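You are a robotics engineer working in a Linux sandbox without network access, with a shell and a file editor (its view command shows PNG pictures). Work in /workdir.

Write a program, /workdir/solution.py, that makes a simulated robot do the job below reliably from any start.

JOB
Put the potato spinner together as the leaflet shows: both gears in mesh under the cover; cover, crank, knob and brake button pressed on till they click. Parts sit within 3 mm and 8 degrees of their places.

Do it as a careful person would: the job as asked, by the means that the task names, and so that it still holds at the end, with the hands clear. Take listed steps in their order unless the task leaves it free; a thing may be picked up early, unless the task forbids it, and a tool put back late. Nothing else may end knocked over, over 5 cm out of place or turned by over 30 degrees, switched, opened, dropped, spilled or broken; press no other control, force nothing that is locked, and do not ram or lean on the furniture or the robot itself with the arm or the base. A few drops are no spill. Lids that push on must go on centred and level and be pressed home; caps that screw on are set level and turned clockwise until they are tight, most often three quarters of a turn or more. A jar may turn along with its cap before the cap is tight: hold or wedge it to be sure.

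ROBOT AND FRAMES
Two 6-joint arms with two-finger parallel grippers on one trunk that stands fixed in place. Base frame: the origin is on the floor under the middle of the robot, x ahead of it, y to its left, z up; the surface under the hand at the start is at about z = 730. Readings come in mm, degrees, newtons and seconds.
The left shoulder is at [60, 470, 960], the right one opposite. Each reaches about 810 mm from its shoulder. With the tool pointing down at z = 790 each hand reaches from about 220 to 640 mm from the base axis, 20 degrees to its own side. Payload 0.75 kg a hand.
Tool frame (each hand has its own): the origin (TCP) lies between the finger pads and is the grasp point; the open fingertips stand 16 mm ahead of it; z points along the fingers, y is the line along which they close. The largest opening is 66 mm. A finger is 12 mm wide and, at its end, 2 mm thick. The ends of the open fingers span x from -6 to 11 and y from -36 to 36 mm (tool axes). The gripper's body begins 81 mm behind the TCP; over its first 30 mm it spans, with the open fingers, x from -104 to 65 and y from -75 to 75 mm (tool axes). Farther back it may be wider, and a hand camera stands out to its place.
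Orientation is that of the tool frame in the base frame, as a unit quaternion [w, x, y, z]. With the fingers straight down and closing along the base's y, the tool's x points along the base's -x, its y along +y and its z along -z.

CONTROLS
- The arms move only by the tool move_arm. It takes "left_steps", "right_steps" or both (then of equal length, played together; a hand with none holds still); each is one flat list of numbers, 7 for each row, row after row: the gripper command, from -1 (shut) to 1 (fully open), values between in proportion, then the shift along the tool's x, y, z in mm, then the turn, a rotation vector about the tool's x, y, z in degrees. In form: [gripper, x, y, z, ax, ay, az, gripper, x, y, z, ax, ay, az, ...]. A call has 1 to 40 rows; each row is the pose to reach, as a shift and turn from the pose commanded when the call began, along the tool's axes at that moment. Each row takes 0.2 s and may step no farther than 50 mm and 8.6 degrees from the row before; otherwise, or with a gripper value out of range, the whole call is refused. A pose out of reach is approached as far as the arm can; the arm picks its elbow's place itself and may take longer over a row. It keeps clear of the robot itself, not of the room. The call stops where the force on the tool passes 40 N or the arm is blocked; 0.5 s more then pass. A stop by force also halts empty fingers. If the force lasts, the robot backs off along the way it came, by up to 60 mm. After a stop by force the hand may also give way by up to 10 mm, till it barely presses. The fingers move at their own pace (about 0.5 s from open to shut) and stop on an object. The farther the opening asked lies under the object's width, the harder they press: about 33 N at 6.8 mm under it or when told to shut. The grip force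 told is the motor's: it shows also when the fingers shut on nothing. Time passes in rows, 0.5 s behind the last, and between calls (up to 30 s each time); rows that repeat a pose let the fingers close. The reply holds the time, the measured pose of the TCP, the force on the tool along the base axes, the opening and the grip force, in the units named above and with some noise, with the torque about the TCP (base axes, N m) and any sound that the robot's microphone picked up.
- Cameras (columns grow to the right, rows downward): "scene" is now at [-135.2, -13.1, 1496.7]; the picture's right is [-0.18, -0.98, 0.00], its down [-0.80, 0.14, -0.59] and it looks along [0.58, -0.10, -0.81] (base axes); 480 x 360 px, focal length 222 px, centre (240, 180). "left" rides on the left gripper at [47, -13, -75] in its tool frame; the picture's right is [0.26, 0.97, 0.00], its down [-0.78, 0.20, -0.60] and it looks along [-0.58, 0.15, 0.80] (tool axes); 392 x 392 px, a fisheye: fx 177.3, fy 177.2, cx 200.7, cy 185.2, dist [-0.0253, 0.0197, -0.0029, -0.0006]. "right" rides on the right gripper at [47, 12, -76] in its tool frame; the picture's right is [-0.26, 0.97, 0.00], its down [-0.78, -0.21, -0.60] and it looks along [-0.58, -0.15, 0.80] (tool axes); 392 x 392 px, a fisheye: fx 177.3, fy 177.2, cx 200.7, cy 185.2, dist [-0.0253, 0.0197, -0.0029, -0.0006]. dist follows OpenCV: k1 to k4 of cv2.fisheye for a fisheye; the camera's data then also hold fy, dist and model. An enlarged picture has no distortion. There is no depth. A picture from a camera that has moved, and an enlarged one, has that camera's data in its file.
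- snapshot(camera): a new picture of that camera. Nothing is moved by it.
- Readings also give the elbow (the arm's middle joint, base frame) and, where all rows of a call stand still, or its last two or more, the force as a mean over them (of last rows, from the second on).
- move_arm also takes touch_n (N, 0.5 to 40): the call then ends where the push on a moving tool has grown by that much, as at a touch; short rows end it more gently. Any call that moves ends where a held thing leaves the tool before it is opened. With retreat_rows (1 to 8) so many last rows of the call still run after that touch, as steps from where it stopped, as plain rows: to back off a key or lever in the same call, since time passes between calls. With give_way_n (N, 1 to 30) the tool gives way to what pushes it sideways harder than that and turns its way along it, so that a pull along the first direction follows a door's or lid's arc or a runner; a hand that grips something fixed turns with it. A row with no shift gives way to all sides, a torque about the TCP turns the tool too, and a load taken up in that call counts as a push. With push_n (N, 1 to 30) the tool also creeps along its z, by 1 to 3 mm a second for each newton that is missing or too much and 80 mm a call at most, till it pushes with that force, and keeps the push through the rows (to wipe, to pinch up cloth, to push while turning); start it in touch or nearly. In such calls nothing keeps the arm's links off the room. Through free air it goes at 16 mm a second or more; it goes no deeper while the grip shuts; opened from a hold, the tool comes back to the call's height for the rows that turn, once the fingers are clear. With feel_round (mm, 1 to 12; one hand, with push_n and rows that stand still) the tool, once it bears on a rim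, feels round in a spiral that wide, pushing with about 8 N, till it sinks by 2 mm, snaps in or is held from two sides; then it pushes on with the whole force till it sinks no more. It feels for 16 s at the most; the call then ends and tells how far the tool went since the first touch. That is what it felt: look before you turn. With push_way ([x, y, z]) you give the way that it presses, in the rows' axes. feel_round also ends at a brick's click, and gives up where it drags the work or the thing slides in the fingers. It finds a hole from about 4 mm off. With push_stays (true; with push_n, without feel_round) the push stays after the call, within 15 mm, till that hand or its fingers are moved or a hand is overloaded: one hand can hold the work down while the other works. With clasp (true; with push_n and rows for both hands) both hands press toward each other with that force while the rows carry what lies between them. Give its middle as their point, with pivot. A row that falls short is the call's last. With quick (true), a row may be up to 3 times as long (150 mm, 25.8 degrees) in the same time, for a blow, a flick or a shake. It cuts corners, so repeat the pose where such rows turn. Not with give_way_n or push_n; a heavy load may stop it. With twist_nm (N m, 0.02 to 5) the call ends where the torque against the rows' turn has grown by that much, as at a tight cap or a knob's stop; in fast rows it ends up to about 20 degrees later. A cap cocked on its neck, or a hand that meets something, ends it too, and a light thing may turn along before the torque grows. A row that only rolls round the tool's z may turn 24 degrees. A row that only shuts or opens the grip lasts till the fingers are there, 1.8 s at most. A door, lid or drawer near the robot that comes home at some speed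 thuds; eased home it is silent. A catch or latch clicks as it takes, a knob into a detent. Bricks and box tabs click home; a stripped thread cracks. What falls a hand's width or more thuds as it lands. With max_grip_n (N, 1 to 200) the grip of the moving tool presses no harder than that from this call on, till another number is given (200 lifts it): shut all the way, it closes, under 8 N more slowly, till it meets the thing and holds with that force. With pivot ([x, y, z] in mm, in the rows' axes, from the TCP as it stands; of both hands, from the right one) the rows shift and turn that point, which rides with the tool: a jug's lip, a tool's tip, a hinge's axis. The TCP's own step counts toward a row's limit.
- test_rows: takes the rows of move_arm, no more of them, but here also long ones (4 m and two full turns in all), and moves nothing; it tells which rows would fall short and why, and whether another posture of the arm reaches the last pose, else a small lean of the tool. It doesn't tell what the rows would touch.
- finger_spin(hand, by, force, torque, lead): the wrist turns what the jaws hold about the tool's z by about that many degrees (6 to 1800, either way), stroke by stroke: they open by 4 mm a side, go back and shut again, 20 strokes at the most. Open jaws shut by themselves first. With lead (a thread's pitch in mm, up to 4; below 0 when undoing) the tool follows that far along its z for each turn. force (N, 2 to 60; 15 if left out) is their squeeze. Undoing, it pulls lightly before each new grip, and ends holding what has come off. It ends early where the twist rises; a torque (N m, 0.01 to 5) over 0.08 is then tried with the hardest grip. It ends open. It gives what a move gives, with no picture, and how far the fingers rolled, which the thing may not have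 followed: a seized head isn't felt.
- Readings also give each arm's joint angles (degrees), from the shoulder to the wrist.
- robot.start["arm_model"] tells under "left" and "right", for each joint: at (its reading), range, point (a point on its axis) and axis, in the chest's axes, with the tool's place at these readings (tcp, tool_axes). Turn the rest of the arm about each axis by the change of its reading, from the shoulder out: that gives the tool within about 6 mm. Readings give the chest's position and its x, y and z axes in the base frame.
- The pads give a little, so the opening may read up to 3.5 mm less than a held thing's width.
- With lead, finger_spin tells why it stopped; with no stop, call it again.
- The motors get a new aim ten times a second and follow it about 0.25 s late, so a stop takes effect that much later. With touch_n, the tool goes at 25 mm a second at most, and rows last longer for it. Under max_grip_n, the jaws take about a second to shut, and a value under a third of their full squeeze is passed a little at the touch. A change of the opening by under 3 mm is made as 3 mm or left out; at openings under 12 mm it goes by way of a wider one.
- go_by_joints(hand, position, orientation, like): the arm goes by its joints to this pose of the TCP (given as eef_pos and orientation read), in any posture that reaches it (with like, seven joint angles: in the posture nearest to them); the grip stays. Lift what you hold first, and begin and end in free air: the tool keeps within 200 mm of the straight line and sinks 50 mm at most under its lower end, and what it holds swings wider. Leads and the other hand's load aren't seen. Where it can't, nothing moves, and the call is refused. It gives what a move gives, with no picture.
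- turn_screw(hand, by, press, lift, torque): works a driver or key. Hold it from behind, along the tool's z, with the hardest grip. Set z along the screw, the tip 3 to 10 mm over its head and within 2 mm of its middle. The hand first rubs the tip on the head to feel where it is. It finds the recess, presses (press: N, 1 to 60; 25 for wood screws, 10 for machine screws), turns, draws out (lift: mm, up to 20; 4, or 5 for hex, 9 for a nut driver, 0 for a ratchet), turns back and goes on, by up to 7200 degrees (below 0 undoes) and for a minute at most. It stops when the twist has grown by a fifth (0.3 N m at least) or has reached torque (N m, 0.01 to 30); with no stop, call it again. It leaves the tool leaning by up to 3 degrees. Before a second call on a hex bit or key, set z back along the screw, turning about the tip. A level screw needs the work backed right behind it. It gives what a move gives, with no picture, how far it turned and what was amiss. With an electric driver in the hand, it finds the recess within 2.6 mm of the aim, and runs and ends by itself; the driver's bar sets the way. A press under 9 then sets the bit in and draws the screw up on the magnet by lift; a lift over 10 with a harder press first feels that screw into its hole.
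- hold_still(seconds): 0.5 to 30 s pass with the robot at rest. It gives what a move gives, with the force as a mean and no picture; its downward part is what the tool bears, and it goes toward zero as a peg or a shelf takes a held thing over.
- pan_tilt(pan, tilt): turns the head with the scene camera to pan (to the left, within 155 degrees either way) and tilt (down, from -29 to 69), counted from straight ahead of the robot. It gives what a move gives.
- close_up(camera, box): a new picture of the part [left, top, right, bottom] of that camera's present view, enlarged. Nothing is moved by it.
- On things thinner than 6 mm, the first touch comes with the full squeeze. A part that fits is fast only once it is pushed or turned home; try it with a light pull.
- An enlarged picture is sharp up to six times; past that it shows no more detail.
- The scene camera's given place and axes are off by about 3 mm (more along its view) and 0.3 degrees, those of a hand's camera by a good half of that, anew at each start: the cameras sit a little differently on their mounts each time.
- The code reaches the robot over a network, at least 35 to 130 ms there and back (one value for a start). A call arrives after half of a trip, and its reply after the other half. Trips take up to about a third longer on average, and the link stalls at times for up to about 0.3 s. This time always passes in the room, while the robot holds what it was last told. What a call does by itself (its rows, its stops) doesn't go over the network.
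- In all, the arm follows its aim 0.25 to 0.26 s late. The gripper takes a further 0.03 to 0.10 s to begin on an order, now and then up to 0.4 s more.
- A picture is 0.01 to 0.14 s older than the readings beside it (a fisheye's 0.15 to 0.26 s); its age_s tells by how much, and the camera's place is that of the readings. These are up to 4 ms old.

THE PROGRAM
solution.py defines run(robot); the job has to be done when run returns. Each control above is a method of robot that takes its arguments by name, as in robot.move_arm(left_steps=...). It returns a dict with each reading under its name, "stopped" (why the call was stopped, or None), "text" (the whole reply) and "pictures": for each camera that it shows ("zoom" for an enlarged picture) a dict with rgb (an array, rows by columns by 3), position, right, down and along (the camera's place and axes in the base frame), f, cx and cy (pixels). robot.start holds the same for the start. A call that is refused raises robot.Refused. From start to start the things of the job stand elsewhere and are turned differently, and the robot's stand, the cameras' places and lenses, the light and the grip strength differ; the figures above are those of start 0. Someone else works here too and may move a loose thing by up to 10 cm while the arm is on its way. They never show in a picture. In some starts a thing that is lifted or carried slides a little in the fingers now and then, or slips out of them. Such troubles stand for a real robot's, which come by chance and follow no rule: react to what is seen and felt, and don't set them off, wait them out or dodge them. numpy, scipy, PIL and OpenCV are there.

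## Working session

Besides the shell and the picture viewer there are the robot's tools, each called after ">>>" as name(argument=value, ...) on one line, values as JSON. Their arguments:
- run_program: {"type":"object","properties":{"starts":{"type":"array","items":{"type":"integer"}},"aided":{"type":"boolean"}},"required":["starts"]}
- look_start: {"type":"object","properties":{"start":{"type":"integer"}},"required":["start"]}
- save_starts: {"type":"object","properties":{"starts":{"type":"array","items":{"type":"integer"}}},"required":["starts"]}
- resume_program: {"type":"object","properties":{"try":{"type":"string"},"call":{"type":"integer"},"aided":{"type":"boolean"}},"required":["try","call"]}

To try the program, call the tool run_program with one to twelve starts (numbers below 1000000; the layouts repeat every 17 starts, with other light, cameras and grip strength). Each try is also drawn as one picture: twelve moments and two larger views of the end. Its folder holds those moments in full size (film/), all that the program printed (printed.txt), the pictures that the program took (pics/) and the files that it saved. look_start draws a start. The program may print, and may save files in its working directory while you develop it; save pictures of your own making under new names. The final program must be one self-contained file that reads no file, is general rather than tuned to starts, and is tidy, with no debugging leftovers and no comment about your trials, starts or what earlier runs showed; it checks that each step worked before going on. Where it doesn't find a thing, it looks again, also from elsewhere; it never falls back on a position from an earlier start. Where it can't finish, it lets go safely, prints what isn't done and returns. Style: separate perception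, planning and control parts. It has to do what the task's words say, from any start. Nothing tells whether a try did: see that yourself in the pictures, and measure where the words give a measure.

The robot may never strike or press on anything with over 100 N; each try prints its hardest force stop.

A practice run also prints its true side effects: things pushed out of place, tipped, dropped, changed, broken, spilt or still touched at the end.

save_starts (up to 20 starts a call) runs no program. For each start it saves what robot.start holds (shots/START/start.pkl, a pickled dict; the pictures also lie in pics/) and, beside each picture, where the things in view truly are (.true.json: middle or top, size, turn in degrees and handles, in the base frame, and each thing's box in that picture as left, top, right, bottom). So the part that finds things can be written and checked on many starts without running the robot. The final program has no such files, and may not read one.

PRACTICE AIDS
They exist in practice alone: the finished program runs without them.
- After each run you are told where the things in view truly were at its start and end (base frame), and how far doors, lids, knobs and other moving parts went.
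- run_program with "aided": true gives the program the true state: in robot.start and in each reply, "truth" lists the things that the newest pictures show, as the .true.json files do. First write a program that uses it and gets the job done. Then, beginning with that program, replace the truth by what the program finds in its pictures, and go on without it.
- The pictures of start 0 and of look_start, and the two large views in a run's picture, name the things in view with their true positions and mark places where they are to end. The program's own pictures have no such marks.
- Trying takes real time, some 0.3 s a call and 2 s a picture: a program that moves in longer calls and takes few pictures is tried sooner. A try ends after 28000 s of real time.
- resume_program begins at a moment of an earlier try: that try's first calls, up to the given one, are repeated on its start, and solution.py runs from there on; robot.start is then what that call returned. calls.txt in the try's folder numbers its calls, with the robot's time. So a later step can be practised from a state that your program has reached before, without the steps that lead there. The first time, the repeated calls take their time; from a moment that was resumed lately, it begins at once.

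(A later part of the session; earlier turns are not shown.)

>>> run_program(starts=[253,300,301,302,303,304,305,306,307,308,309,310])

```text
start 253: the program ran to its end; ended at 1258 s after 1045 calls; force stops 0; side effects: none; picture: runs/051_start253/film.png
truly, at the start (base frame, mm): spinner bowl middle [495.0, 51.0, 777.0], turned 110.0 degrees; spinner basket middle [520.0, 350.0, 782.0], turned -180.0 degrees; spinner lid middle [536.0, -234.0, 749.0], turned 13.0 degrees; small gear middle [314.0, -64.0, 738.0], turned 12.0 degrees; large gear middle [304.0, 132.0, 747.0], turned -92.0 degrees; gear cover middle [341.0, 298.0, 742.0], turned 163.0 degrees; spinner crank middle [306.0, 30.0, 744.0], turned 141.0 degrees; crank knob middle [279.0, -195.0, 743.0], turned -142.0 degrees; brake button middle [377.0, -140.0, 742.0], turned -9.0 degrees; yellow silk gerbera middle [385.0, -462.0, 759.0], turned 106.0 degrees; yellow silk gerbera middle [495.0, -462.0, 759.0], turned 106.0 degrees
truly, at the end (base frame, mm): spinner bowl middle [472.0, 4.0, 777.0], turned 33.0 degrees; spinner basket middle [472.0, 4.0, 793.0], turned 97.0 degrees; spinner lid middle [473.0, 4.0, 835.0], turned 97.0 degrees; large gear middle [467.0, 49.0, 849.0], turned 6.0 degrees; gear cover middle [470.0, 34.0, 841.0], turned 99.0 degrees; spinner crank middle [465.0, 71.0, 868.0], turned 96.0 degrees; crank knob middle [463.0, 96.0, 882.0], turned -154.0 degrees; brake button middle [536.0, -1.0, 841.0], turned -71.0 degrees; yellow silk gerbera middle [330.0, -522.0, 759.0], turned -74.0 degrees; yellow silk gerbera middle [385.0, -462.0, 759.0], turned 106.0 degrees; yellow silk gerbera middle [440.0, -522.0, 759.0], turned -74.0 degrees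; wooden flower rest middle [440.0, -492.0, 746.0], turned -90.0 degrees; yellow silk gerbera middle [495.0, -462.0, 759.0], turned 106.0 degrees; yellow silk gerbera middle [550.0, -522.0, 759.0], turned -74.0 degrees; marble foot middle [450.0, -735.0, 745.0], turned 0.0 degrees
The spinner is together.

start 300: the program ran to its end; ended at 1227 s after 982 calls; force stops 0; side effects: none; picture: runs/051_start300/film.png
truly, at the start (base frame, mm): spinner bowl middle [473.0, 72.0, 777.0], turned -92.0 degrees; spinner basket middle [515.0, 314.0, 782.0], turned -133.0 degrees; spinner lid middle [473.0, -140.0, 749.0], turned -92.0 degrees; small gear middle [321.0, -181.0, 738.0], turned 8.0 degrees; large gear middle [313.0, 115.0, 747.0], turned 143.0 degrees; gear cover middle [305.0, 332.0, 742.0], turned -44.0 degrees; spinner crank middle [298.0, -53.0, 744.0], turned 154.0 degrees; crank knob middle [328.0, -241.0, 743.0], turned 8.0 degrees; brake button middle [544.0, -337.0, 742.0], turned -100.0 degrees; yellow silk gerbera middle [385.0, -462.0, 759.0], turned 106.0 degrees; yellow silk gerbera middle [495.0, -462.0, 759.0], turned 106.0 degrees; wooden flower rest middle [440.0, -492.0, 746.0], turned -90.0 degrees
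truly, at the end (base frame, mm): spinner bowl middle [352.0, 50.0, 777.0], turned -131.0 degrees; spinner basket middle [352.0, 50.0, 793.0], turned -138.0 degrees; spinner lid middle [353.0, 50.0, 835.0], turned 43.0 degrees; gear cover middle [375.0, 71.0, 841.0], turned 43.0 degrees; spinner crank middle [402.0, 96.0, 868.0], turned 43.0 degrees; crank knob middle [421.0, 114.0, 882.0], turned -79.0 degrees; brake button middle [387.0, -3.0, 841.0], turned -49.0 degrees; yellow silk gerbera middle [330.0, -522.0, 759.0], turned -74.0 degrees; yellow silk gerbera middle [385.0, -462.0, 759.0], turned 106.0 degrees; yellow silk gerbera middle [440.0, -522.0, 759.0], turned -74.0 degrees; wooden flower rest middle [440.0, -492.0, 746.0], turned -90.0 degrees; yellow silk gerbera middle [495.0, -462.0, 759.0], turned 106.0 degrees; yellow silk gerbera middle [550.0, -522.0, 759.0], turned -74.0 degrees; marble foot middle [450.0, -735.0, 745.0], turned 0.0 degrees
Setback: the crank is not where it was.
The spinner is together.

start 301: the program ran to its end; ended at 1325 s after 1064 calls; force stops 0; side effects: none; picture: runs/051_start301/film.png
truly, at the start (base frame, mm): spinner bowl middle [494.0, 43.0, 777.0], turned -16.0 degrees; spinner basket middle [541.0, 292.0, 782.0], turned -173.0 degrees; spinner lid middle [547.0, -232.0, 749.0], turned -11.0 degrees; small gear middle [250.0, 91.0, 738.0], turned 13.0 degrees; large gear middle [273.0, 229.0, 747.0], turned -75.0 degrees; gear cover middle [280.0, 346.0, 742.0], turned -150.0 degrees; spinner crank middle [316.0, -205.0, 744.0], turned 37.0 degrees; crank knob middle [316.0, 7.0, 743.0], turned -144.0 degrees; brake button middle [306.0, 114.0, 742.0], turned 27.0 degrees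; yellow silk gerbera middle [385.0, -462.0, 759.0], turned 106.0 degrees; spinner leaflet middle [777.0, 68.0, 863.0], turned -89.0 degrees; yellow silk gerbera middle [495.0, -462.0, 759.0], turned 106.0 degrees
truly, at the end (base frame, mm): spinner bowl middle [401.0, -22.0, 777.0], turned -95.0 degrees; spinner basket middle [402.0, -22.0, 793.0], turned -110.0 degrees; spinner lid middle [403.0, -22.0, 835.0], turned 158.0 degrees; gear cover middle [375.0, -10.0, 842.0], turned 163.0 degrees; spinner crank middle [341.0, 2.0, 868.0], turned 159.0 degrees; crank knob middle [318.0, 11.0, 883.0], turned 138.0 degrees; brake button middle [437.0, 31.0, 841.0], turned 11.0 degrees; yellow silk gerbera middle [330.0, -522.0, 759.0], turned -74.0 degrees; yellow silk gerbera middle [385.0, -462.0, 759.0], turned 106.0 degrees; yellow silk gerbera middle [440.0, -522.0, 759.0], turned -74.0 degrees; wooden flower rest middle [440.0, -492.0, 746.0], turned -90.0 degrees; yellow silk gerbera middle [495.0, -462.0, 759.0], turned 106.0 degrees; yellow silk gerbera middle [550.0, -522.0, 759.0], turned -74.0 degrees; marble foot middle [450.0, -735.0, 745.0], turned 0.0 degrees
Not done: the cover was not heard to click.

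start 302: the program ran to its end; ended at 1190 s after 1002 calls; force stops 0; side effects: none; picture: runs/051_start302/film.png
truly, at the start (base frame, mm): spinner bowl middle [572.0, -8.0, 777.0], turned -83.0 degrees; spinner basket middle [555.0, 221.0, 782.0], turned -102.0 degrees; spinner lid middle [577.0, -226.0, 749.0], turned 93.0 degrees; small gear middle [420.0, 15.0, 738.0], turned 101.0 degrees; large gear middle [378.0, 100.0, 747.0], turned -89.0 degrees; gear cover middle [367.0, 256.0, 742.0], turned 18.0 degrees; spinner crank middle [382.0, -116.0, 744.0], turned 78.0 degrees; crank knob middle [378.0, -287.0, 743.0], turned 174.0 degrees; brake button middle [395.0, -357.0, 742.0], turned -48.0 degrees; yellow silk gerbera middle [435.0, -512.0, 759.0], turned 106.0 degrees; yellow silk gerbera middle [545.0, -512.0, 759.0], turned 106.0 degrees; wooden flower rest middle [490.0, -542.0, 746.0], turned -90.0 degrees; yellow silk gerbera middle [380.0, -572.0, 759.0], turned -74.0 degrees
truly, at the end (base frame, mm): spinner bowl middle [398.0, -2.0, 777.0], turned -68.0 degrees; spinner basket middle [399.0, -2.0, 793.0], turned -110.0 degrees; spinner lid middle [399.0, -1.0, 835.0], turned 70.0 degrees; gear cover middle [411.0, 27.0, 841.0], turned 72.0 degrees; spinner crank middle [424.0, 62.0, 868.0], turned 69.0 degrees; crank knob middle [433.0, 86.0, 882.0], turned -95.0 degrees; brake button middle [453.0, -34.0, 841.0], turned 96.0 degrees; yellow silk gerbera middle [435.0, -512.0, 759.0], turned 106.0 degrees; yellow silk gerbera middle [380.0, -572.0, 759.0], turned -74.0 degrees; wooden flower rest middle [490.0, -542.0, 746.0], turned -90.0 degrees; yellow silk gerbera middle [545.0, -512.0, 759.0], turned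 106.0 degrees; yellow silk gerbera middle [490.0, -572.0, 759.0], turned -74.0 degrees; yellow silk gerbera middle [600.0, -572.0, 759.0], turned -74.0 degrees
The spinner is together.

start 303: the program ran to its end; ended at 1307 s after 1029 calls; force stops 0; side effects: none; picture: runs/051_start303/film.png
truly, at the start (base frame, mm): spinner bowl middle [558.0, 82.0, 777.0], turned -128.0 degrees; spinner basket middle [591.0, 338.0, 782.0], turned -160.0 degrees; spinner lid middle [593.0, -210.0, 749.0], turned -100.0 degrees; small gear middle [443.0, -162.0, 738.0], turned -163.0 degrees; large gear middle [352.0, 92.0, 747.0], turned 41.0 degrees; gear cover middle [382.0, 290.0, 742.0], turned 169.0 degrees; spinner crank middle [425.0, -289.0, 744.0], turned -5.0 degrees; crank knob middle [410.0, -78.0, 743.0], turned 179.0 degrees; brake button middle [328.0, -65.0, 742.0], turned -50.0 degrees; yellow silk gerbera middle [435.0, -462.0, 759.0], turned 106.0 degrees; yellow silk gerbera middle [545.0, -462.0, 759.0], turned 106.0 degrees; wooden flower rest middle [490.0, -492.0, 746.0], turned -90.0 degrees; yellow silk gerbera middle [380.0, -522.0, 759.0], turned -74.0 degrees; yellow silk gerbera middle [490.0, -522.0, 759.0], turned -74.0 degrees
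truly, at the end (base frame, mm): spinner bowl middle [401.0, 76.0, 777.0], turned -136.0 degrees; spinner basket middle [402.0, 77.0, 793.0], turned -160.0 degrees; spinner lid middle [402.0, 77.0, 835.0], turned 20.0 degrees; gear cover middle [431.0, 88.0, 841.0], turned 19.0 degrees; spinner crank middle [466.0, 100.0, 868.0], turned 21.0 degrees; crank knob middle [490.0, 110.0, 882.0], turned -106.0 degrees; brake button middle [412.0, 15.0, 841.0], turned -96.0 degrees; yellow silk gerbera middle [380.0, -522.0, 759.0], turned -74.0 degrees; yellow silk gerbera middle [435.0, -462.0, 759.0], turned 106.0 degrees; wooden flower rest middle [490.0, -492.0, 746.0], turned -90.0 degrees; yellow silk gerbera middle [490.0, -522.0, 759.0], turned -74.0 degrees; yellow silk gerbera middle [545.0, -462.0, 759.0], turned 106.0 degrees; yellow silk gerbera middle [600.0, -522.0, 759.0], turned -74.0 degrees; marble foot middle [500.0, -735.0, 745.0], turned 0.0 degrees
Setback: the basket has fallen out of the fingers.
The spinner is together.

start 304: the program ran to its end; ended at 1170 s after 909 calls; force stops 0; side effects: none; picture: runs/051_start304/film.png
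truly, at the start (base frame, mm): spinner bowl middle [495.0, 50.0, 777.0], turned 110.0 degrees; spinner basket middle [520.0, 350.0, 782.0], turned -180.0 degrees; spinner lid middle [536.0, -234.0, 749.0], turned 13.0 degrees; small gear middle [314.0, -64.0, 738.0], turned 12.0 degrees; large gear middle [304.0, 132.0, 747.0], turned -92.0 degrees; gear cover middle [341.0, 298.0, 742.0], turned 163.0 degrees; spinner crank middle [306.0, 30.0, 744.0], turned 141.0 degrees; crank knob middle [279.0, -195.0, 743.0], turned -142.0 degrees; brake button middle [377.0, -140.0, 742.0], turned -9.0 degrees; yellow silk gerbera middle [385.0, -462.0, 759.0], turned 106.0 degrees
truly, at the end (base frame, mm): spinner bowl middle [464.0, -5.0, 777.0], turned 33.0 degrees; spinner basket middle [465.0, -5.0, 793.0], turned 101.0 degrees; spinner lid middle [465.0, -4.0, 835.0], turned 103.0 degrees; gear cover middle [459.0, 26.0, 841.0], turned 104.0 degrees; spinner crank middle [450.0, 62.0, 868.0], turned 104.0 degrees; crank knob middle [444.0, 87.0, 882.0], turned -151.0 degrees; yellow silk gerbera middle [330.0, -522.0, 759.0], turned -74.0 degrees; yellow silk gerbera middle [385.0, -462.0, 759.0], turned 106.0 degrees; yellow silk gerbera middle [440.0, -522.0, 759.0], turned -74.0 degrees; wooden flower rest middle [440.0, -492.0, 746.0], turned -90.0 degrees; yellow silk gerbera middle [495.0, -462.0, 759.0], turned 106.0 degrees; yellow silk gerbera middle [550.0, -522.0, 759.0], turned -74.0 degrees; marble foot middle [450.0, -735.0, 745.0], turned 0.0 degrees
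The spinner is together.

start 305: the program ran to its end; ended at 1178 s after 979 calls; force stops 0; side effects: none; picture: runs/051_start305/film.png
truly, at the start (base frame, mm): spinner bowl middle [541.0, 146.0, 777.0], turned 165.0 degrees; spinner basket middle [571.0, 362.0, 782.0], turned -88.0 degrees; spinner lid middle [552.0, -106.0, 749.0], turned -76.0 degrees; small gear middle [377.0, -76.0, 738.0], turned 10.0 degrees; large gear middle [366.0, 232.0, 747.0], turned -93.0 degrees; gear cover middle [405.0, 395.0, 742.0], turned 78.0 degrees; spinner crank middle [341.0, -5.0, 744.0], turned 23.0 degrees; crank knob middle [343.0, -180.0, 743.0], turned 74.0 degrees; brake button middle [384.0, 118.0, 742.0], turned -162.0 degrees; yellow silk gerbera middle [435.0, -362.0, 759.0], turned 106.0 degrees; yellow silk gerbera middle [545.0, -362.0, 759.0], turned 106.0 degrees
truly, at the end (base frame, mm): spinner bowl middle [376.0, 52.0, 777.0], turned -158.0 degrees; spinner basket middle [376.0, 53.0, 793.0], turned -49.0 degrees; spinner lid middle [376.0, 53.0, 835.0], turned 42.0 degrees; gear cover middle [399.0, 74.0, 841.0], turned 42.0 degrees; spinner crank middle [426.0, 99.0, 868.0], turned 43.0 degrees; crank knob middle [445.0, 116.0, 882.0], turned -86.0 degrees; brake button middle [409.0, -1.0, 841.0], turned 113.0 degrees; yellow silk gerbera middle [380.0, -422.0, 759.0], turned -74.0 degrees; yellow silk gerbera middle [490.0, -422.0, 759.0], turned -74.0 degrees; wooden flower rest middle [490.0, -392.0, 746.0], turned -90.0 degrees; yellow silk gerbera middle [435.0, -362.0, 759.0], turned 106.0 degrees; marble foot middle [500.0, -635.0, 745.0], turned 0.0 degrees; glass flower tube middle [370.0, -778.0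, 785.0], turned -90.0 degrees; yellow silk gerbera middle [600.0, -422.0, 759.0], turned -74.0 degrees; glass flower tube middle [430.0, -778.0, 785.0], turned -90.0 degrees; yellow silk gerbera middle [545.0, -362.0, 759.0], turned 106.0 degrees
Setback: the lid is not where it was.
The spinner is together.

start 306: the program ran to its end; ended at 1226 s after 1019 calls; force stops 0; side effects: none; picture: runs/051_start306/film.png
truly, at the start (base frame, mm): spinner bowl middle [490.0, 43.0, 777.0], turned -91.0 degrees; spinner basket middle [523.0, 249.0, 782.0], turned 83.0 degrees; spinner lid middle [472.0, -266.0, 749.0], turned -7.0 degrees; small gear middle [261.0, -9.0, 738.0], turned 25.0 degrees; large gear middle [300.0, 86.0, 747.0], turned -168.0 degrees; gear cover middle [292.0, 229.0, 742.0], turned 146.0 degrees; spinner crank middle [327.0, -10.0, 744.0], turned 74.0 degrees; crank knob middle [297.0, -224.0, 743.0], turned 121.0 degrees; brake button middle [309.0, -133.0, 742.0], turned -158.0 degrees; yellow silk gerbera middle [335.0, -512.0, 759.0], turned 106.0 degrees; yellow silk gerbera middle [445.0, -512.0, 759.0], turned 106.0 degrees; wooden flower rest middle [390.0, -542.0, 746.0], turned -90.0 degrees
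truly, at the end (base frame, mm): spinner bowl middle [449.0, -19.0, 777.0], turned -169.0 degrees; spinner basket middle [449.0, -20.0, 793.0], turned 110.0 degrees; spinner lid middle [450.0, -19.0, 835.0], turned 108.0 degrees; gear cover middle [441.0, 9.0, 841.0], turned 109.0 degrees; spinner crank middle [431.0, 45.0, 868.0], turned 105.0 degrees; crank knob middle [424.0, 70.0, 882.0], turned -73.0 degrees; brake button middle [513.0, -12.0, 841.0], turned 147.0 degrees; yellow silk gerbera middle [335.0, -512.0, 759.0], turned 106.0 degrees; yellow silk gerbera middle [445.0, -512.0, 759.0], turned 106.0 degrees; wooden flower rest middle [390.0, -542.0, 746.0], turned -90.0 degrees; yellow silk gerbera middle [280.0, -572.0, 759.0], turned -74.0 degrees; yellow silk gerbera middle [390.0, -572.0, 759.0], turned -74.0 degrees; yellow silk gerbera middle [500.0, -572.0, 759.0], turned -74.0 degrees; marble foot middle [400.0, -785.0, 745.0], turned 0.0 degrees
Setback: the cover has fallen out of the fingers.
The spinner is together.

start 307: the program ran to its end; ended at 1310 s after 1014 calls; force stops 0; side effects: none; picture: runs/051_start307/film.png
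truly, at the start (base frame, mm): spinner bowl middle [471.0, 127.0, 777.0], turned -173.0 degrees; spinner basket middle [466.0, 387.0, 782.0], turned -101.0 degrees; spinner lid middle [415.0, -139.0, 749.0], turned 107.0 degrees; small gear middle [221.0, 50.0, 738.0], turned 173.0 degrees; large gear middle [269.0, 260.0, 747.0], turned 61.0 degrees; gear cover middle [247.0, 430.0, 742.0], turned -96.0 degrees; spinner crank middle [254.0, -166.0, 744.0], turned 90.0 degrees; crank knob middle [282.0, 84.0, 743.0], turned -81.0 degrees; brake button middle [236.0, -77.0, 742.0], turned 115.0 degrees; yellow silk gerbera middle [335.0, -362.0, 759.0], turned 106.0 degrees; yellow silk gerbera middle [445.0, -362.0, 759.0], turned 106.0 degrees; wooden flower rest middle [390.0, -392.0, 746.0], turned -90.0 degrees; spinner leaflet middle [691.0, 171.0, 863.0], turned -91.0 degrees
truly, at the end (base frame, mm): spinner bowl middle [328.0, 65.0, 777.0], turned 105.0 degrees; spinner basket middle [328.0, 65.0, 793.0], turned -140.0 degrees; spinner lid middle [327.0, 64.0, 835.0], turned 40.0 degrees; gear cover middle [350.0, 84.0, 841.0], turned 41.0 degrees; spinner crank middle [379.0, 108.0, 868.0], turned 38.0 degrees; crank knob middle [399.0, 123.0, 882.0], turned -169.0 degrees; brake button middle [358.0, 10.0, 841.0], turned -25.0 degrees; yellow silk gerbera middle [280.0, -422.0, 759.0], turned -74.0 degrees; yellow silk gerbera middle [390.0, -422.0, 759.0], turned -74.0 degrees; wooden flower rest middle [390.0, -392.0, 746.0], turned -90.0 degrees; yellow silk gerbera middle [500.0, -422.0, 759.0], turned -74.0 degrees; yellow silk gerbera middle [335.0, -362.0, 759.0], turned 106.0 degrees; marble foot middle [400.0, -635.0, 745.0], turned 0.0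 degrees; yellow silk gerbera middle [445.0, -362.0, 759.0], turned 106.0 degrees; glass flower tube middle [330.0, -778.0, 785.0], turned -90.0 degrees; glass flower tube middle [270.0, -778.0, 785.0], turned -90.0 degrees
The spinner is together.

start 308: the program ran to its end; ended at 1334 s after 1055 calls; force stops 0; side effects: none; picture: runs/051_start308/film.png
truly, at the start (base frame, mm): spinner bowl middle [487.0, 12.0, 777.0], turned 0.0 degrees; spinner basket middle [461.0, 254.0, 782.0], turned -123.0 degrees; spinner lid middle [505.0, -208.0, 749.0], turned -89.0 degrees; small gear middle [247.0, 311.0, 738.0], turned -74.0 degrees; large gear middle [286.0, 47.0, 747.0], turned -72.0 degrees; gear cover middle [273.0, 198.0, 742.0], turned -80.0 degrees; spinner crank middle [350.0, -137.0, 744.0], turned -7.0 degrees; crank knob middle [271.0, -62.0, 743.0], turned 61.0 degrees; brake button middle [311.0, -398.0, 742.0], turned 68.0 degrees; yellow silk gerbera middle [445.0, -512.0, 759.0], turned 106.0 degrees; yellow silk gerbera middle [335.0, -512.0, 759.0], turned 106.0 degrees; wooden flower rest middle [390.0, -542.0, 746.0], turned -90.0 degrees; yellow silk gerbera middle [390.0, -572.0, 759.0], turned -74.0 degrees; yellow silk gerbera middle [500.0, -572.0, 759.0], turned -74.0 degrees; spinner leaflet middle [720.0, 21.0, 863.0], turned -88.0 degrees; yellow silk gerbera middle [280.0, -572.0, 759.0], turned -74.0 degrees
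truly, at the end (base frame, mm): spinner bowl middle [439.0, 4.0, 777.0], turned -31.0 degrees; spinner basket middle [439.0, 4.0, 793.0], turned 62.0 degrees; spinner lid middle [438.0, 4.0, 835.0], turned 82.0 degrees; gear cover middle [443.0, 33.0, 841.0], turned 83.0 degrees; spinner crank middle [447.0, 71.0, 868.0], turned 82.0 degrees; crank knob middle [451.0, 96.0, 882.0], turned -70.0 degrees; brake button middle [498.0, -17.0, 841.0], turned -159.0 degrees; yellow silk gerbera middle [335.0, -512.0, 759.0], turned 106.0 degrees; yellow silk gerbera middle [445.0, -512.0, 759.0], turned 106.0 degrees; wooden flower rest middle [390.0, -542.0, 746.0], turned -90.0 degrees; yellow silk gerbera middle [280.0, -572.0, 759.0], turned -74.0 degrees; yellow silk gerbera middle [390.0, -572.0, 759.0], turned -74.0 degrees; yellow silk gerbera middle [500.0, -572.0, 759.0], turned -74.0 degrees; marble foot middle [400.0, -785.0, 745.0], turned 0.0 degrees
Setback: the basket is not where it was.
Setback: the crank has fallen out of the fingers.
The spinner is together.

start 309: the program ran to its end; ended at 1257 s after 1020 calls; force stops 0; side effects: none; picture: runs/051_start309/film.png
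truly, at the start (base frame, mm): spinner bowl middle [452.0, 112.0, 777.0], turned 102.0 degrees; spinner basket middle [487.0, 378.0, 782.0], turned 125.0 degrees; spinner lid middle [462.0, -144.0, 749.0], turned -96.0 degrees; small gear middle [247.0, -98.0, 738.0], turned -44.0 degrees; large gear middle [273.0, 96.0, 747.0], turned 93.0 degrees; gear cover middle [231.0, 267.0, 742.0], turned 86.0 degrees; spinner crank middle [310.0, -76.0, 744.0], turned 109.0 degrees; crank knob middle [321.0, -231.0, 743.0], turned -9.0 degrees; brake button middle [306.0, 246.0, 742.0], turned 177.0 degrees; yellow silk gerbera middle [335.0, -412.0, 759.0], turned 106.0 degrees; yellow silk gerbera middle [445.0, -412.0, 759.0], turned 106.0 degrees; spinner leaflet middle [715.0, 68.0, 863.0], turned -91.0 degrees; wooden flower rest middle [390.0, -442.0, 746.0], turned -90.0 degrees
truly, at the end (base frame, mm): spinner bowl middle [343.0, 55.0, 777.0], turned 139.0 degrees; spinner basket middle [343.0, 55.0, 793.0], turned 151.0 degrees; spinner lid middle [344.0, 54.0, 835.0], turned 61.0 degrees; gear cover middle [359.0, 81.0, 841.0], turned 62.0 degrees; spinner crank middle [377.0, 114.0, 868.0], turned 61.0 degrees; crank knob middle [389.0, 136.0, 882.0], turned 178.0 degrees; brake button middle [392.0, 14.0, 841.0], turned -100.0 degrees; yellow silk gerbera middle [280.0, -472.0, 759.0], turned -74.0 degrees; yellow silk gerbera middle [390.0, -472.0, 759.0], turned -74.0 degrees; wooden flower rest middle [390.0, -442.0, 746.0], turned -90.0 degrees; yellow silk gerbera middle [335.0, -412.0, 759.0], turned 106.0 degrees; yellow silk gerbera middle [500.0, -472.0, 759.0], turned -74.0 degrees; yellow silk gerbera middle [445.0, -412.0, 759.0], turned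 106.0 degrees; marble foot middle [400.0, -685.0, 745.0], turned 0.0 degrees; glass flower tube middle [330.0, -828.0, 785.0], turned -90.0 degrees; glass flower tube middle [270.0, -828.0, 785.0], turned -90.0 degrees
Setback: the small gear is not where it was.
The spinner is together.

start 310: the program ran to its end; ended at 1202 s after 987 calls; force stops 0; side effects: none; picture: runs/051_start310/film.png
truly, at the start (base frame, mm): spinner bowl middle [449.0, -75.0, 777.0], turned -64.0 degrees; spinner basket middle [463.0, 185.0, 782.0], turned -162.0 degrees; spinner lid middle [435.0, -322.0, 749.0], turned 178.0 degrees; small gear middle [273.0, -161.0, 738.0], turned 72.0 degrees; large gear middle [269.0, 7.0, 747.0], turned -157.0 degrees; gear cover middle [271.0, 213.0, 742.0], turned 167.0 degrees; spinner crank middle [287.0, -270.0, 744.0], turned 127.0 degrees; crank knob middle [243.0, -68.0, 743.0], turned 174.0 degrees; brake button middle [270.0, -347.0, 742.0], turned 46.0 degrees; yellow silk gerbera middle [335.0, -562.0, 759.0], turned 106.0 degrees; spinner leaflet middle [705.0, -9.0, 863.0], turned -91.0 degrees; yellow silk gerbera middle [445.0, -562.0, 759.0], turned 106.0 degrees; wooden flower rest middle [390.0, -592.0, 746.0], turned -90.0 degrees
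truly, at the end (base frame, mm): spinner bowl middle [405.0, -11.0, 777.0], turned -47.0 degrees; spinner basket middle [406.0, -11.0, 793.0], turned -60.0 degrees; spinner lid middle [407.0, -10.0, 835.0], turned -60.0 degrees; large gear middle [429.0, -50.0, 849.0], turned 29.0 degrees; gear cover middle [421.0, -37.0, 841.0], turned -59.0 degrees; spinner crank middle [440.0, -69.0, 868.0], turned -62.0 degrees; crank knob middle [452.0, -92.0, 882.0], turned -91.0 degrees; brake button middle [347.0, -31.0, 841.0], turned -30.0 degrees; yellow silk gerbera middle [335.0, -562.0, 759.0], turned 106.0 degrees; yellow silk gerbera middle [445.0, -562.0, 759.0], turned 106.0 degrees; wooden flower rest middle [390.0, -592.0, 746.0], turned -90.0 degrees; yellow silk gerbera middle [280.0, -622.0, 759.0], turned -74.0 degrees; yellow silk gerbera middle [390.0, -622.0, 759.0], turned -74.0 degrees; yellow silk gerbera middle [500.0, -622.0, 759.0], turned -74.0 degrees
The spinner is together.
```

View /workdir/runs/051_start301/film.png

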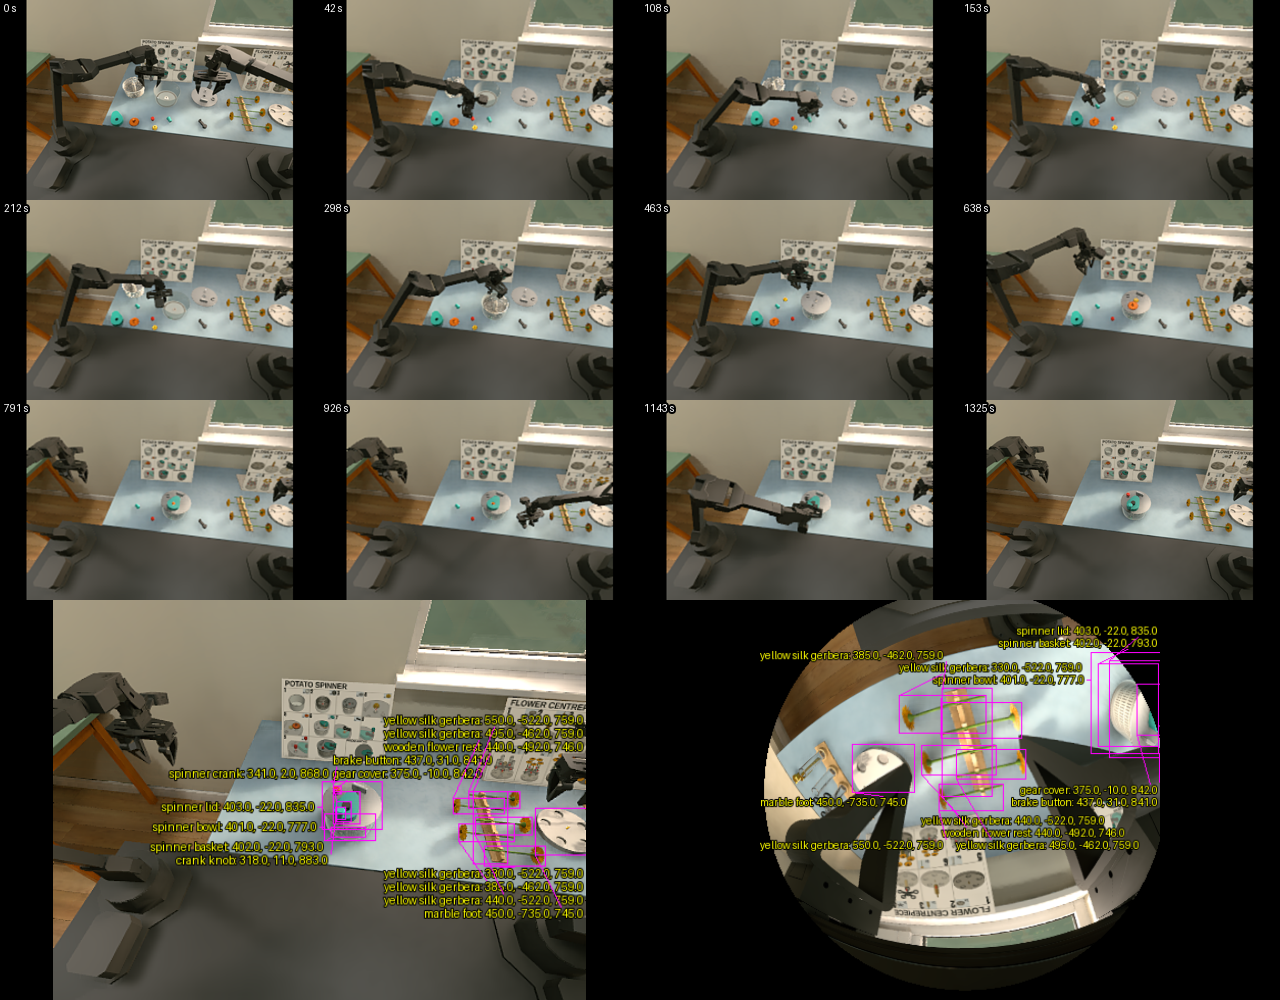

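```bash
cd /workdir; ls runs/051_start301 runs/051_start301/film; wc -l runs/051_start301/calls.txt; head -5 runs/051_start301/calls.txt; ls runs/051_start301/pics | wc -l; cat dev/t60.py
```

```text
runs/051_start301:
calls.txt
film
film.png
pics
printed.txt
solution.py

runs/051_start301/film:
00_0s.png
01_42s.png
02_108s.png
03_153s.png
04_212s.png
05_298s.png
06_463s.png
07_638s.png
08_791s.png
09_926s.png
10_1143s.png
11_1325s.png
1064 runs/051_start301/calls.txt
1 4.0 s move_arm
2 7.6 s move_arm
3 7.6 s close_up
4 8.2 s close_up
5 8.6 s close_up
338
import numpy as np
# start: lid xy yaw | cover xy yaw | crank xy yaw | knob xy | button xy   (true end poses as reported)
D={212:(443,-13,-67,456,-40,-73,470,-74,-66,481,-98,382,-25),213:(417,7,-3,447,5,-1,485,4,1,510,4,402,-55),
214:(394,27,121,379,53,121,360,85,119,348,107,454,48),215:(351,49,42,374,70,43,401,95,43,420,113,384,-5),
216:(383,-33,161,354,-24,161,319,-10,158,296,-1,414,22),217:(398,66,67,410,94,69,423,129,70,432,153,451,31),
218:(461,29,19,490,37,23,525,51,20,549,60,470,-34),219:(477,-4,97,473,27,98,469,63,95,467,89,540,-7),
220:(373,-8,-77,379,-37,-77,388,-74,-76,395,-99,310,-10),221:(441,-33,-82,446,-63,-85,451,-100,-82,454,-125,378,-29),
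222:(393,64,19,422,74,21,457,86,18,481,94,402,2),223:(449,0,81,455,30,84,461,67,80,465,92,509,-22),
224:(353,50,59,369,76,60,387,108,60,400,130,399,7),225:(412,-20,-80,418,-49,-82,423,-86,-80,427,-111,349,-18),
226:(444,9,-90,445,-22,-92,444,-59,-91,443,-84,382,21),227:(354,-17,78,360,12,80,369,49,76,375,74,412,-42),
228:(398,13,-100,393,-16,-101,386,-53,-99,382,-79,339,36),229:(404,2,-69,416,-26,-71,429,-60,-67,439,-84,342,-9),
230:(425,6,-2,455,4,-1,492,2,-5,518,0,411,-56),231:(388,28,120,372,55,120,353,87,120,341,109,447,49),
232:(347,47,42,370,67,45,398,92,39,418,108,380,-7),233:(379,-34,162,351,-25,160,315,-16,167,290,-10,410,21),
238:(449,-24,110,439,5,113,426,40,108,418,64,511,-14),239:(427,99,29,453,114,30,486,131,27,509,142,447,39)}
def loc(p,o,a):
    a=np.radians(a);d=np.subtract(p,o);return np.array([d@[np.cos(a),np.sin(a)],d@[-np.sin(a),np.cos(a)]])
n=np.linalg.norm
for s,v in D.items():
    L,a=v[:2],v[2]
    print(s,'cover %.1f mm %+d | crank %.1f mm %+d | knob on crank %.1f, from lid %.1f | button %.1f'%(n(loc(v[3:5],L,a)-[30.4,0]),v[5]-a,n(loc(v[6:8],L,a)-[67.2,0]),v[8]-a,n(loc(v[9:11],v[6:8],v[8])-[25.2,0]),n(loc(v[9:11],L,a)-[92.2,0]),n(loc(v[11:13],L,a)-[-12.05,-62.1])))
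```

```bash
cd /workdir; awk '$2>690 && $2<900' runs/051_start301/calls.txt | awk '{printf "%s:%s:%s ", $1,$2,substr($4,1,1)}'; echo; ls runs/051_start301/pics | grep png | tr '\n' ' ' | cut -c1-4000; cat dev/tp.py; cat src/h_arm.py
```

```text
538:690.2:m 539:691.2:m 540:692.2:m 541:693.1:m 542:694.7:m 543:695.4:m 544:696.1:m 545:697.1:m 546:698.3:m 547:699.6:m 548:703.2:m 549:703.3:c 550:708.1:m 551:712.7:m 552:714.8:m 553:714.9:c 554:716.0:m 555:717.2:m 556:718.3:m 557:719.3:m 558:720.2:m 559:721.2:m 560:722.1:m 561:722.2:c 562:723.5:m 563:724.6:m 564:725.6:m 565:726.5:m 566:727.5:m 567:728.5:m 568:729.4:m 569:731.0:m 570:731.7:m 571:732.5:m 572:733.4:m 573:734.6:m 574:735.5:m 575:735.6:c 576:740.2:m 577:744.8:m 578:747.7:m 579:747.8:c 580:749.0:m 581:750.2:m 582:751.3:m 583:752.3:m 584:753.5:m 585:754.5:m 586:755.4:m 587:756.4:m 588:756.4:c 589:756.6:c 590:757.7:m 591:758.6:m 592:759.6:m 593:760.5:m 594:761.5:m 595:762.4:m 596:763.4:m 597:764.3:m 598:765.3:m 599:766.2:m 600:767.2:m 601:768.1:m 602:769.1:m 603:769.1:c 604:770.2:m 605:771.7:m 606:772.5:m 607:773.3:m 608:774.2:m 609:775.1:m 610:776.3:m 611:777.6:m 612:779.8:m 613:779.9:c 614:780.1:c 615:784.8:m 616:789.4:m 617:791.0:m 618:791.0:c 619:796.4:m 620:797.4:m 621:797.4:c 622:799.5:m 623:800.9:m 624:802.1:m 625:803.0:m 626:804.0:m 627:804.9:m 628:805.9:m 629:806.8:m 630:807.8:m 631:808.7:m 632:809.7:m 633:810.6:m 634:811.8:m 635:812.9:m 636:814.1:m 637:815.2:m 638:816.4:m 639:817.5:m 640:818.7:m 641:820.2:m 642:821.0:m 643:821.8:m 644:822.5:m 645:823.2:m 646:824.2:m 647:825.4:m 648:826.5:m 649:827.7:m 650:827.8:s 651:830.1:m 652:831.3:m 653:832.4:m 654:833.7:m 655:834.6:m 656:835.6:m 657:836.5:m 658:837.5:m 659:838.4:m 660:839.4:m 661:840.3:m 662:841.3:m 663:842.2:m 664:843.2:m 665:844.4:m 666:845.5:m 667:846.6:m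 668:847.8:m 669:849.0:m 670:850.1:m 671:851.3:m 672:852.4:m 673:853.6:m 674:855.1:m 675:855.9:m 676:856.7:m 677:857.4:m 678:858.4:m 679:859.5:m 680:860.6:m 681:862.1:m 682:862.1:s 683:864.2:m 684:865.3:m 685:866.5:m 686:867.6:m 687:868.6:m 688:869.5:m 689:870.5:m 690:871.4:m 691:872.4:m 692:873.3:m 693:874.3:m 694:875.3:m 695:876.2:m 696:877.4:m 697:878.5:m 698:879.7:m 699:880.8:m 700:882.0:m 701:883.1:m 702:884.3:m 703:885.4:m 704:886.6:m 705:887.7:m 706:888.9:m 707:890.6:m 708:891.4:m 709:892.1:m 710:892.9:m 711:893.6:m 712:894.6:m 713:895.7:m 714:896.9:m 715:898.3:m 716:898.3:c 717:898.7:c 
000_left.png 000_right.png 000_scene.png 004_zoom.png 005_zoom.png 006_zoom.png 007_zoom.png 008_zoom.png 009_zoom.png 010_zoom.png 011_zoom.png 012_zoom.png 013_zoom.png 014_zoom.png 015_zoom.png 016_zoom.png 017_zoom.png 018_zoom.png 019_zoom.png 021_zoom.png 022_zoom.png 023_zoom.png 026_zoom.png 028_zoom.png 032_zoom.png 035_zoom.png 037_zoom.png 040_zoom.png 042_zoom.png 046_zoom.png 049_zoom.png 053_zoom.png 055_zoom.png 058_zoom.png 060_zoom.png 063_zoom.png 071_zoom.png 075_zoom.png 086_zoom.png 1016_zoom.png 1019_left.png 1020_zoom.png 1023_zoom.png 102_zoom.png 1031_zoom.png 1043_zoom.png 1045_zoom.png 1053_left.png 1054_zoom.png 1065_zoom.png 106_zoom.png 1075_left.png 1076_zoom.png 1083_zoom.png 1087_left.png 1088_zoom.png 1114_zoom.png 1118_left.png 1119_zoom.png 1120_zoom.png 134_zoom.png 138_zoom.png 145_left.png 162_left.png 164_left.png 191_zoom.png 194_left.png 197_left.png 206_left.png 224_left.png 227_left.png 236_left.png 249_left.png 258_zoom.png 265_zoom.png 269_right.png 272_right.png 280_right.png 295_right.png 299_right.png 307_right.png 326_right.png 335_zoom.png 337_zoom.png 340_zoom.png 350_zoom.png 364_zoom.png 369_zoom.png 391_left.png 392_zoom.png 395_zoom.png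 402_zoom.png 428_zoom.png 431_zoom.png 440_left.png 441_zoom.png 454_zoom.png 464_zoom.png 465_zoom.png 469_zoom.png 473_zoom.png 477_zoom.png 485_zoom.png 500_zoom.png 504_zoom.png 512_left.png 513_zoom.png 529_zoom.png 539_left.png 540_zoom.png 545_zoom.png 547_zoom.png 554_zoom.png 570_left.png 575_left.png 596_zoom.png 601_zoom.png 609_zoom.png 623_zoom.png 627_zoom.png 637_zoom.png 638_zoom.png 652_zoom.png 662_zoom.png 663_zoom.png 668_zoom.png 671_zoom.png 700_right.png 733_right.png 768_zoom.png 769_zoom.png 772_zoom.png 775_right.png 776_zoom.png 777_zoom.png 780_zoom.png 789_zoom.png 806_zoom.png 809_zoom.png 817_right.png 818_zoom.png 831_zoom.png 849_right.png 850_zoom.png 862_zoom.png 873_right.png 874_zoom.png 877_zoom.png 881_zoom.png 882_zoom.png 883_zoom.png 911_zoom.png 914_zoom.png 915_zoom.png 916_zoom.png 921_zoom.png 928_zoom.png 943_zoom.png 947_zoom.png 955_zoom.png 956_zoom.png 971_zoom.png 981_zoom.png 982_zoom.png 983_zoom.png 986_zoom.png 989_zoom.png 990_zoom.png 991_zoom.png 
"tp.py RUN ids...: tiles a run's own pictures into pics/a.png"
from dbg import *
import glob
ims=[]
for n in sys.argv[2:]:
    f=glob.glob('/workdir/runs/%s/pics/%03d_*.png'%(sys.argv[1],int(n)))[0];im=np.array(Image.open(f).convert('RGB'))
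    im=np.ascontiguousarray(cv2.resize(im,(340,340*im.shape[0]//im.shape[1]),interpolation=cv2.INTER_AREA));cv2.putText(im,n,(4,14),0,.5,(255,0,255),1,cv2.LINE_AA);ims.append(im)
tile(ims,'/workdir/pics/a.png',4)
from e_linkage import *
from f_space import *
import hooks as dev  # dev
# ============================================================================
# Control: one arm
# ============================================================================

WAIST_PLAY = 0.2  # degrees by which the aim leads before the waist turns
GAIN, BAND = 0.5, 0.5  # the share of a small miss that one step takes back, and the turn that is let pass
FRICTION = 2200.0  # N mm at the shoulder
SEATED = 6.0  # a part that is less than this above its seat has engaged
STIFFNESS = np.array([0.75, 3.5, 3.5, 0.18, 0.65, 0.18])  # N m for each degree by which a joint trails


class Setback(Exception):
    """A step did not work out, and has to be begun again."""


class Link:
    """Passes calls on to the robot, and counts the snaps of fits that go home and the pops of those that part."""

    def __init__(self, robot):
        self.robot, self.start, self.snaps, self.pops = robot, robot.start, 0, 0

    def call(self, control, **arguments):
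        try:
            reply = getattr(self.robot, control)(**arguments)
        except self.robot.Refused as refusal:
            raise Setback("%s was refused: %s" % (control, refusal))
        heard = str(reply.get("heard"))
        self.snaps += heard.count("snap")
        self.pops += heard.count("pop")
        return reply


class Arm:
    """Moves one arm. Its joints read a little off (`offsets`) and stick, so that they trail their aim (`lag`)."""

    def __init__(self, link, side):
        self.link, self.side = link, side
        self.linkage = Linkage(link.start, side)
        self.offsets, self.lag, self.opening = np.zeros(6), np.zeros(6), WIDEST
        self.tip = shift(*FINGERTIP)
        self.read(link.start)

    def read(self, reply):
        w, x, y, z = reply[self.side + "_orientation"]
        self.reading = pose(reply[self.side + "_eef_pos"], Rotation.from_quat([x, y, z, w]).as_matrix())
        self.joints = self.linkage.joints(self.reading)
        self.force = np.array(reply.get(self.side + "_mean force", reply[self.side + "_contact_force"]))
        self.gap = reply[self.side + "_finger_gap"]
        self.reply = reply  # dev

    @property
    def tool(self):
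        return self.linkage.tool(self.joints + self.offsets)

    @property
    def bearing(self):
        """The upward force on the tool, beyond what the joints' friction can feign."""
        return self.force[2] - FRICTION / length((self.reading[:3, 3] - self.linkage.shoulder)[:2])

    def send(self, changes, rests=1):
        """One call, whose rows change the joints' aim by so much. Tells whether it ran to its end."""
        before, aim = self.joints, self.joints + self.lag
        steps = inverse(self.linkage.tool(aim)) @ self.linkage.tool(aim + np.array([*changes, *[changes[-1]] * rests]))
        rows = [[2 * self.opening / WIDEST - 1, *step[:3, 3], *rotation_vector(step)] for step in steps]
        reply = self.link.call("move_arm", **{self.side + "_steps": [float(value) for value in np.ravel(rows)]})
        self.read(reply)
        self.lag = np.zeros(6) if reply["stopped"] else self.lag + changes[-1] + before - self.joints
        dev.moved(self)  # dev
        return not reply["stopped"]

    def grip(self, opening):
        self.opening = float(np.clip(opening, 0, WIDEST))
        self.send([np.zeros(6)], rests=3)

    def follow(self, path):
        """Moves smoothly through a list of true joint angles."""
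        path = np.array([self.joints, *(np.array(path) - self.offsets)])
        dense = np.concatenate([np.linspace(a, b, 12, endpoint=False) for a, b in zip(path, path[1:])] + [path[-1:]])
        tools = self.linkage.tool(dense)
        steps = np.array([difference(b, a) for a, b in zip(tools, tools[1:])])
        effort = np.max([np.linalg.norm(steps[:, :3], axis=1) / 28, np.linalg.norm(steps[:, 3:], axis=1) / 5,
                         np.abs(np.diff(dense, axis=0)).max(axis=1) / 7], axis=0)
        spent = np.r_[0, np.cumsum(effort + 1e-9)]
        count = int(np.ceil(spent[-1])) + 1
        share = np.linspace(0, 1, count + 1)[1:]
        share -= 0.5 * np.sin(2 * np.pi * share) / (2 * np.pi)
        rows = np.column_stack([np.interp(share * spent[-1], spent, column) for column in dense.T])
        origin = path[0]
        for first in range(0, count, 20):
            chunk = rows[first:first + 20]
            if not self.send(chunk - origin, rests=int(first + 20 >= count)):
                return False
            origin = chunk[-1]
        self.lag = np.clip(self.lag, -2.5, 2.5)
        return True

    def miss(self, tool):
        """How far the working point is from where it would be with the tool at a pose, and the turn that is left."""
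        return difference(tool @ self.tip, self.tool @ self.tip)

    def correct(self, tool, drop=0.0):
        """One small step: part of the way to the vertical line through a pose, and `drop` mm down."""
        miss, aim = self.miss(tool), self.joints + self.lag
        aside = miss[:2] * (GAIN if length(miss[:2]) < 2 else 0.8)
        turned = miss[3:] * np.clip(1 - BAND / (length(miss[3:]) + 1e-9), 0, 0.8)
        moved = nudged(self.linkage.tool(aim) @ self.tip, np.r_[aside, -drop, turned]) @ inverse(self.tip)
        change = self.linkage.joints(moved) - aim
        self.lag[0] = np.clip(self.lag[0], -WAIST_PLAY, WAIST_PLAY)
        if abs(change[0]) > 0.02:
            change[0] += np.sign(change[0]) * WAIST_PLAY - self.lag[0]
        count = int(np.ceil(max(np.abs(change).max() / 2, abs(drop) / 8, 1)))
        return self.send([change * (row + 1) / count for row in range(count)])

    def lower(self, tool, tolerance=0.8):
        """Comes down the vertical line to a pose. Tells whether it got there without meeting anything."""
        for attempt in range(40):
            miss = self.miss(tool)
            height = -miss[2]
            aside = length(miss[:2]) + max(0.0, length(miss[3:]) - 0.8) - attempt / 30 + min(height, 0) / 2
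            if height < 0.8 and aside < tolerance:
                break
            drop = min(height, max(2.5, height / 2.5)) if aside < tolerance + height / 5 else 0.0
            if not self.correct(tool, max(drop, 0)) or self.bearing > 7:
                return False
        return True

    def touch_down(self, tool, force, gate=np.inf, steer=True):
        """Comes down toward a pose in small steps, till something bears the tool with this force or it is well past.
        It slows down `gate` mm above the pose as long as it is not well aimed, and gives way to what guides it."""
        for attempt in range(60):
            miss = self.miss(tool)
            dev.descending(self, miss)  # dev
            if miss[2] > 9 or attempt and self.bearing > force:
                break
            guided = not steer or attempt and self.bearing > 0.5
            if guided:
                tool = shift(*-miss[:2]) @ tool
            waiting = not guided and 0 < -miss[2] - gate < 4.5 and length(miss[:2]) > 0.7 + attempt / 40
            if not self.correct(tool, 0.7 if waiting else 2.5):
                break

    def stir(self, radius, angle):
        """Takes the working point round and back, and rocks it about the vertical, with the push that it has."""
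        aim, rows = self.joints + self.lag, []
        for share in np.linspace(0, np.pi, 17)[1:]:
            aside = radius * min(1.0, 2.5 * np.sin(share)) * np.array([np.cos(3 * share), np.sin(3 * share)])
            step = np.r_[aside, 0, 0, 0, angle * np.sin(2 * share)]
            rows.append(self.linkage.joints(nudged(self.linkage.tool(aim) @ self.tip, step) @ inverse(self.tip)) - aim)
        self.send(rows)

    def work_in(self, tool, entry, angle):
        """Lowers the load to a pose, `entry` mm above which it engages. Where it catches, it is stirred."""
        self.touch_down(tool, 4.0, gate=entry)
        for radius in (2.0, 3.0, 4.0):
            height = -self.miss(tool)[2]
            if height < SEATED:
                break
            self.stir(radius, angle * radius)
            miss = self.miss(tool)
            dev.note('   stirred', miss.round(1), self.force.round(0))  # dev
            if -miss[2] < height - 1.5:
                tool = nudged(tool @ self.tip, -miss * [1, 1, 0, 0, 0, 1]) @ inverse(self.tip)
            if self.bearing < 4:
                self.touch_down(tool, 4.0)

    def rise(self, height):
        """Goes straight up. The shoulder sticks the longest, so its aim leads until it gives."""
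        start, joints = self.tool, self.joints
        for lead in (0.9, 0.4, 0.4, 0.4, 0.4, 0.4, 0.4, 0.4):
            if self.joints[1] < joints[1] - 0.1:
                break
            self.send([np.array([0, -lead, 0, 0, 0, 0])], rests=0)
        done = 0.0
        while done < height:
            step = min(5 + done, height - done)
            self.correct(within_reach(self.linkage, raised(start, done)), -step)
            done += step

    def ease(self):
        """Takes the push off what the tool touches, by aiming at where it is."""
        self.send([-self.lag])

    def lean(self, force):
        """Changes the aim so that the working point presses with this much more force, a vector in N."""
        points = (self.linkage.tool(self.joints + np.r_[np.zeros((1, 6)), np.eye(6) / 100]) @ self.tip)[:, :3, 3]
        change = np.degrees(points[1:] - points[0]) / 10 @ force / STIFFNESS
        count = int(np.ceil(np.abs(change).max() / 1.5))
        return self.send([change * (row + 1) / count for row in range(count)], rests=2)
```

View /workdir/runs/051_start304/film.png

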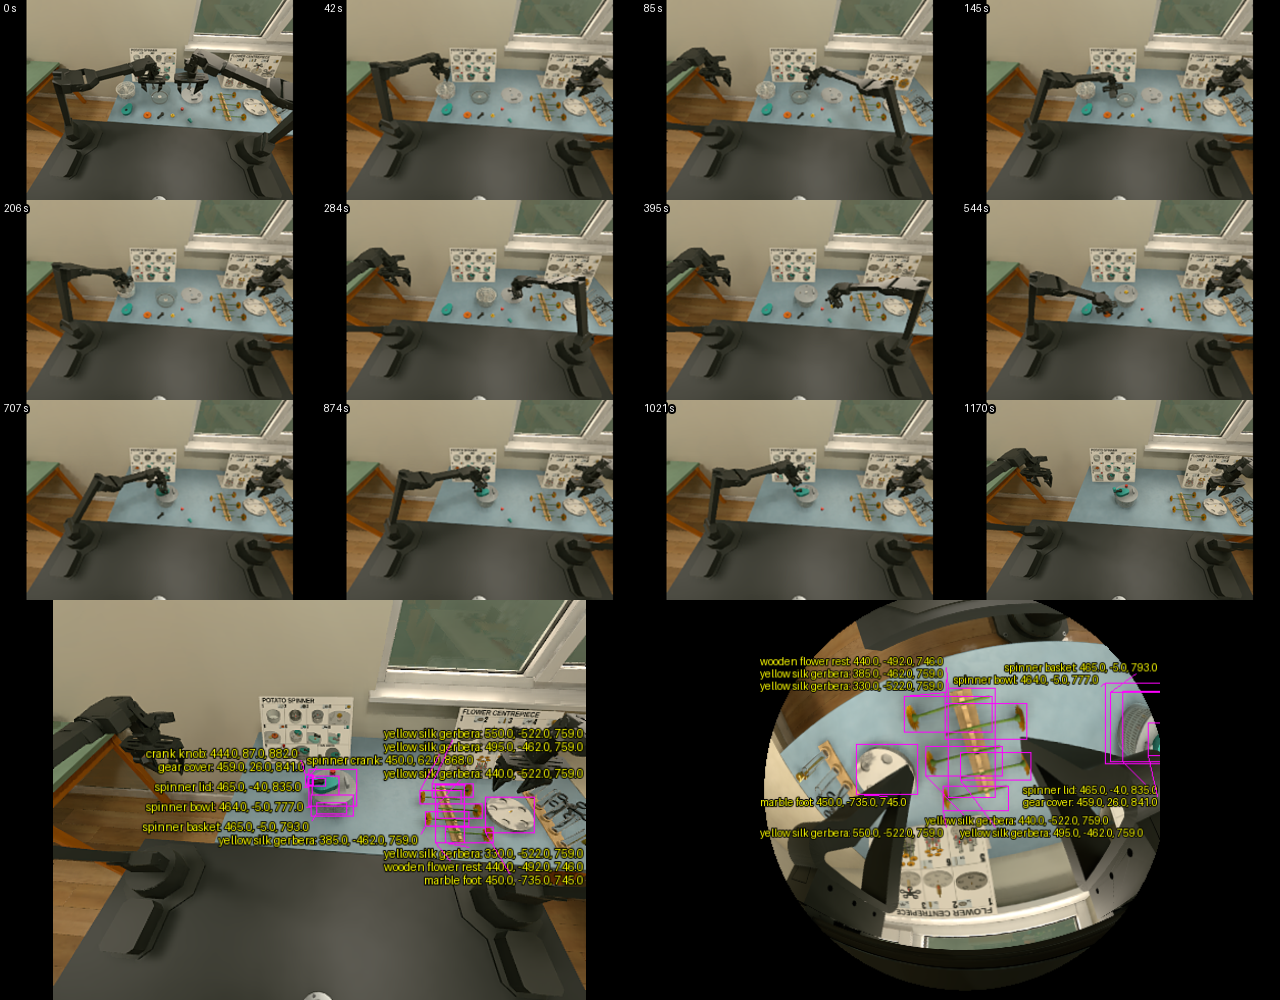

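```bash
cd /workdir/dev; python tp.py 051_start301 637 638 652 662 663 668 671 700 733 768 769 776; cp ../pics/a.png ../pics/b.png; ls ../runs/051_start304/pics | grep png | sort -n | tail -8 | tr '\n' ' '; python tp.py 051_start304 $(ls ../runs/051_start304/pics | grep png | sort -n | tail -8 | cut -d_ -f1)
```

```text
921_zoom.png 928_zoom.png 931_right.png 932_right.png 962_zoom.png 964_zoom.png 965_zoom.png 966_zoom.png 
```

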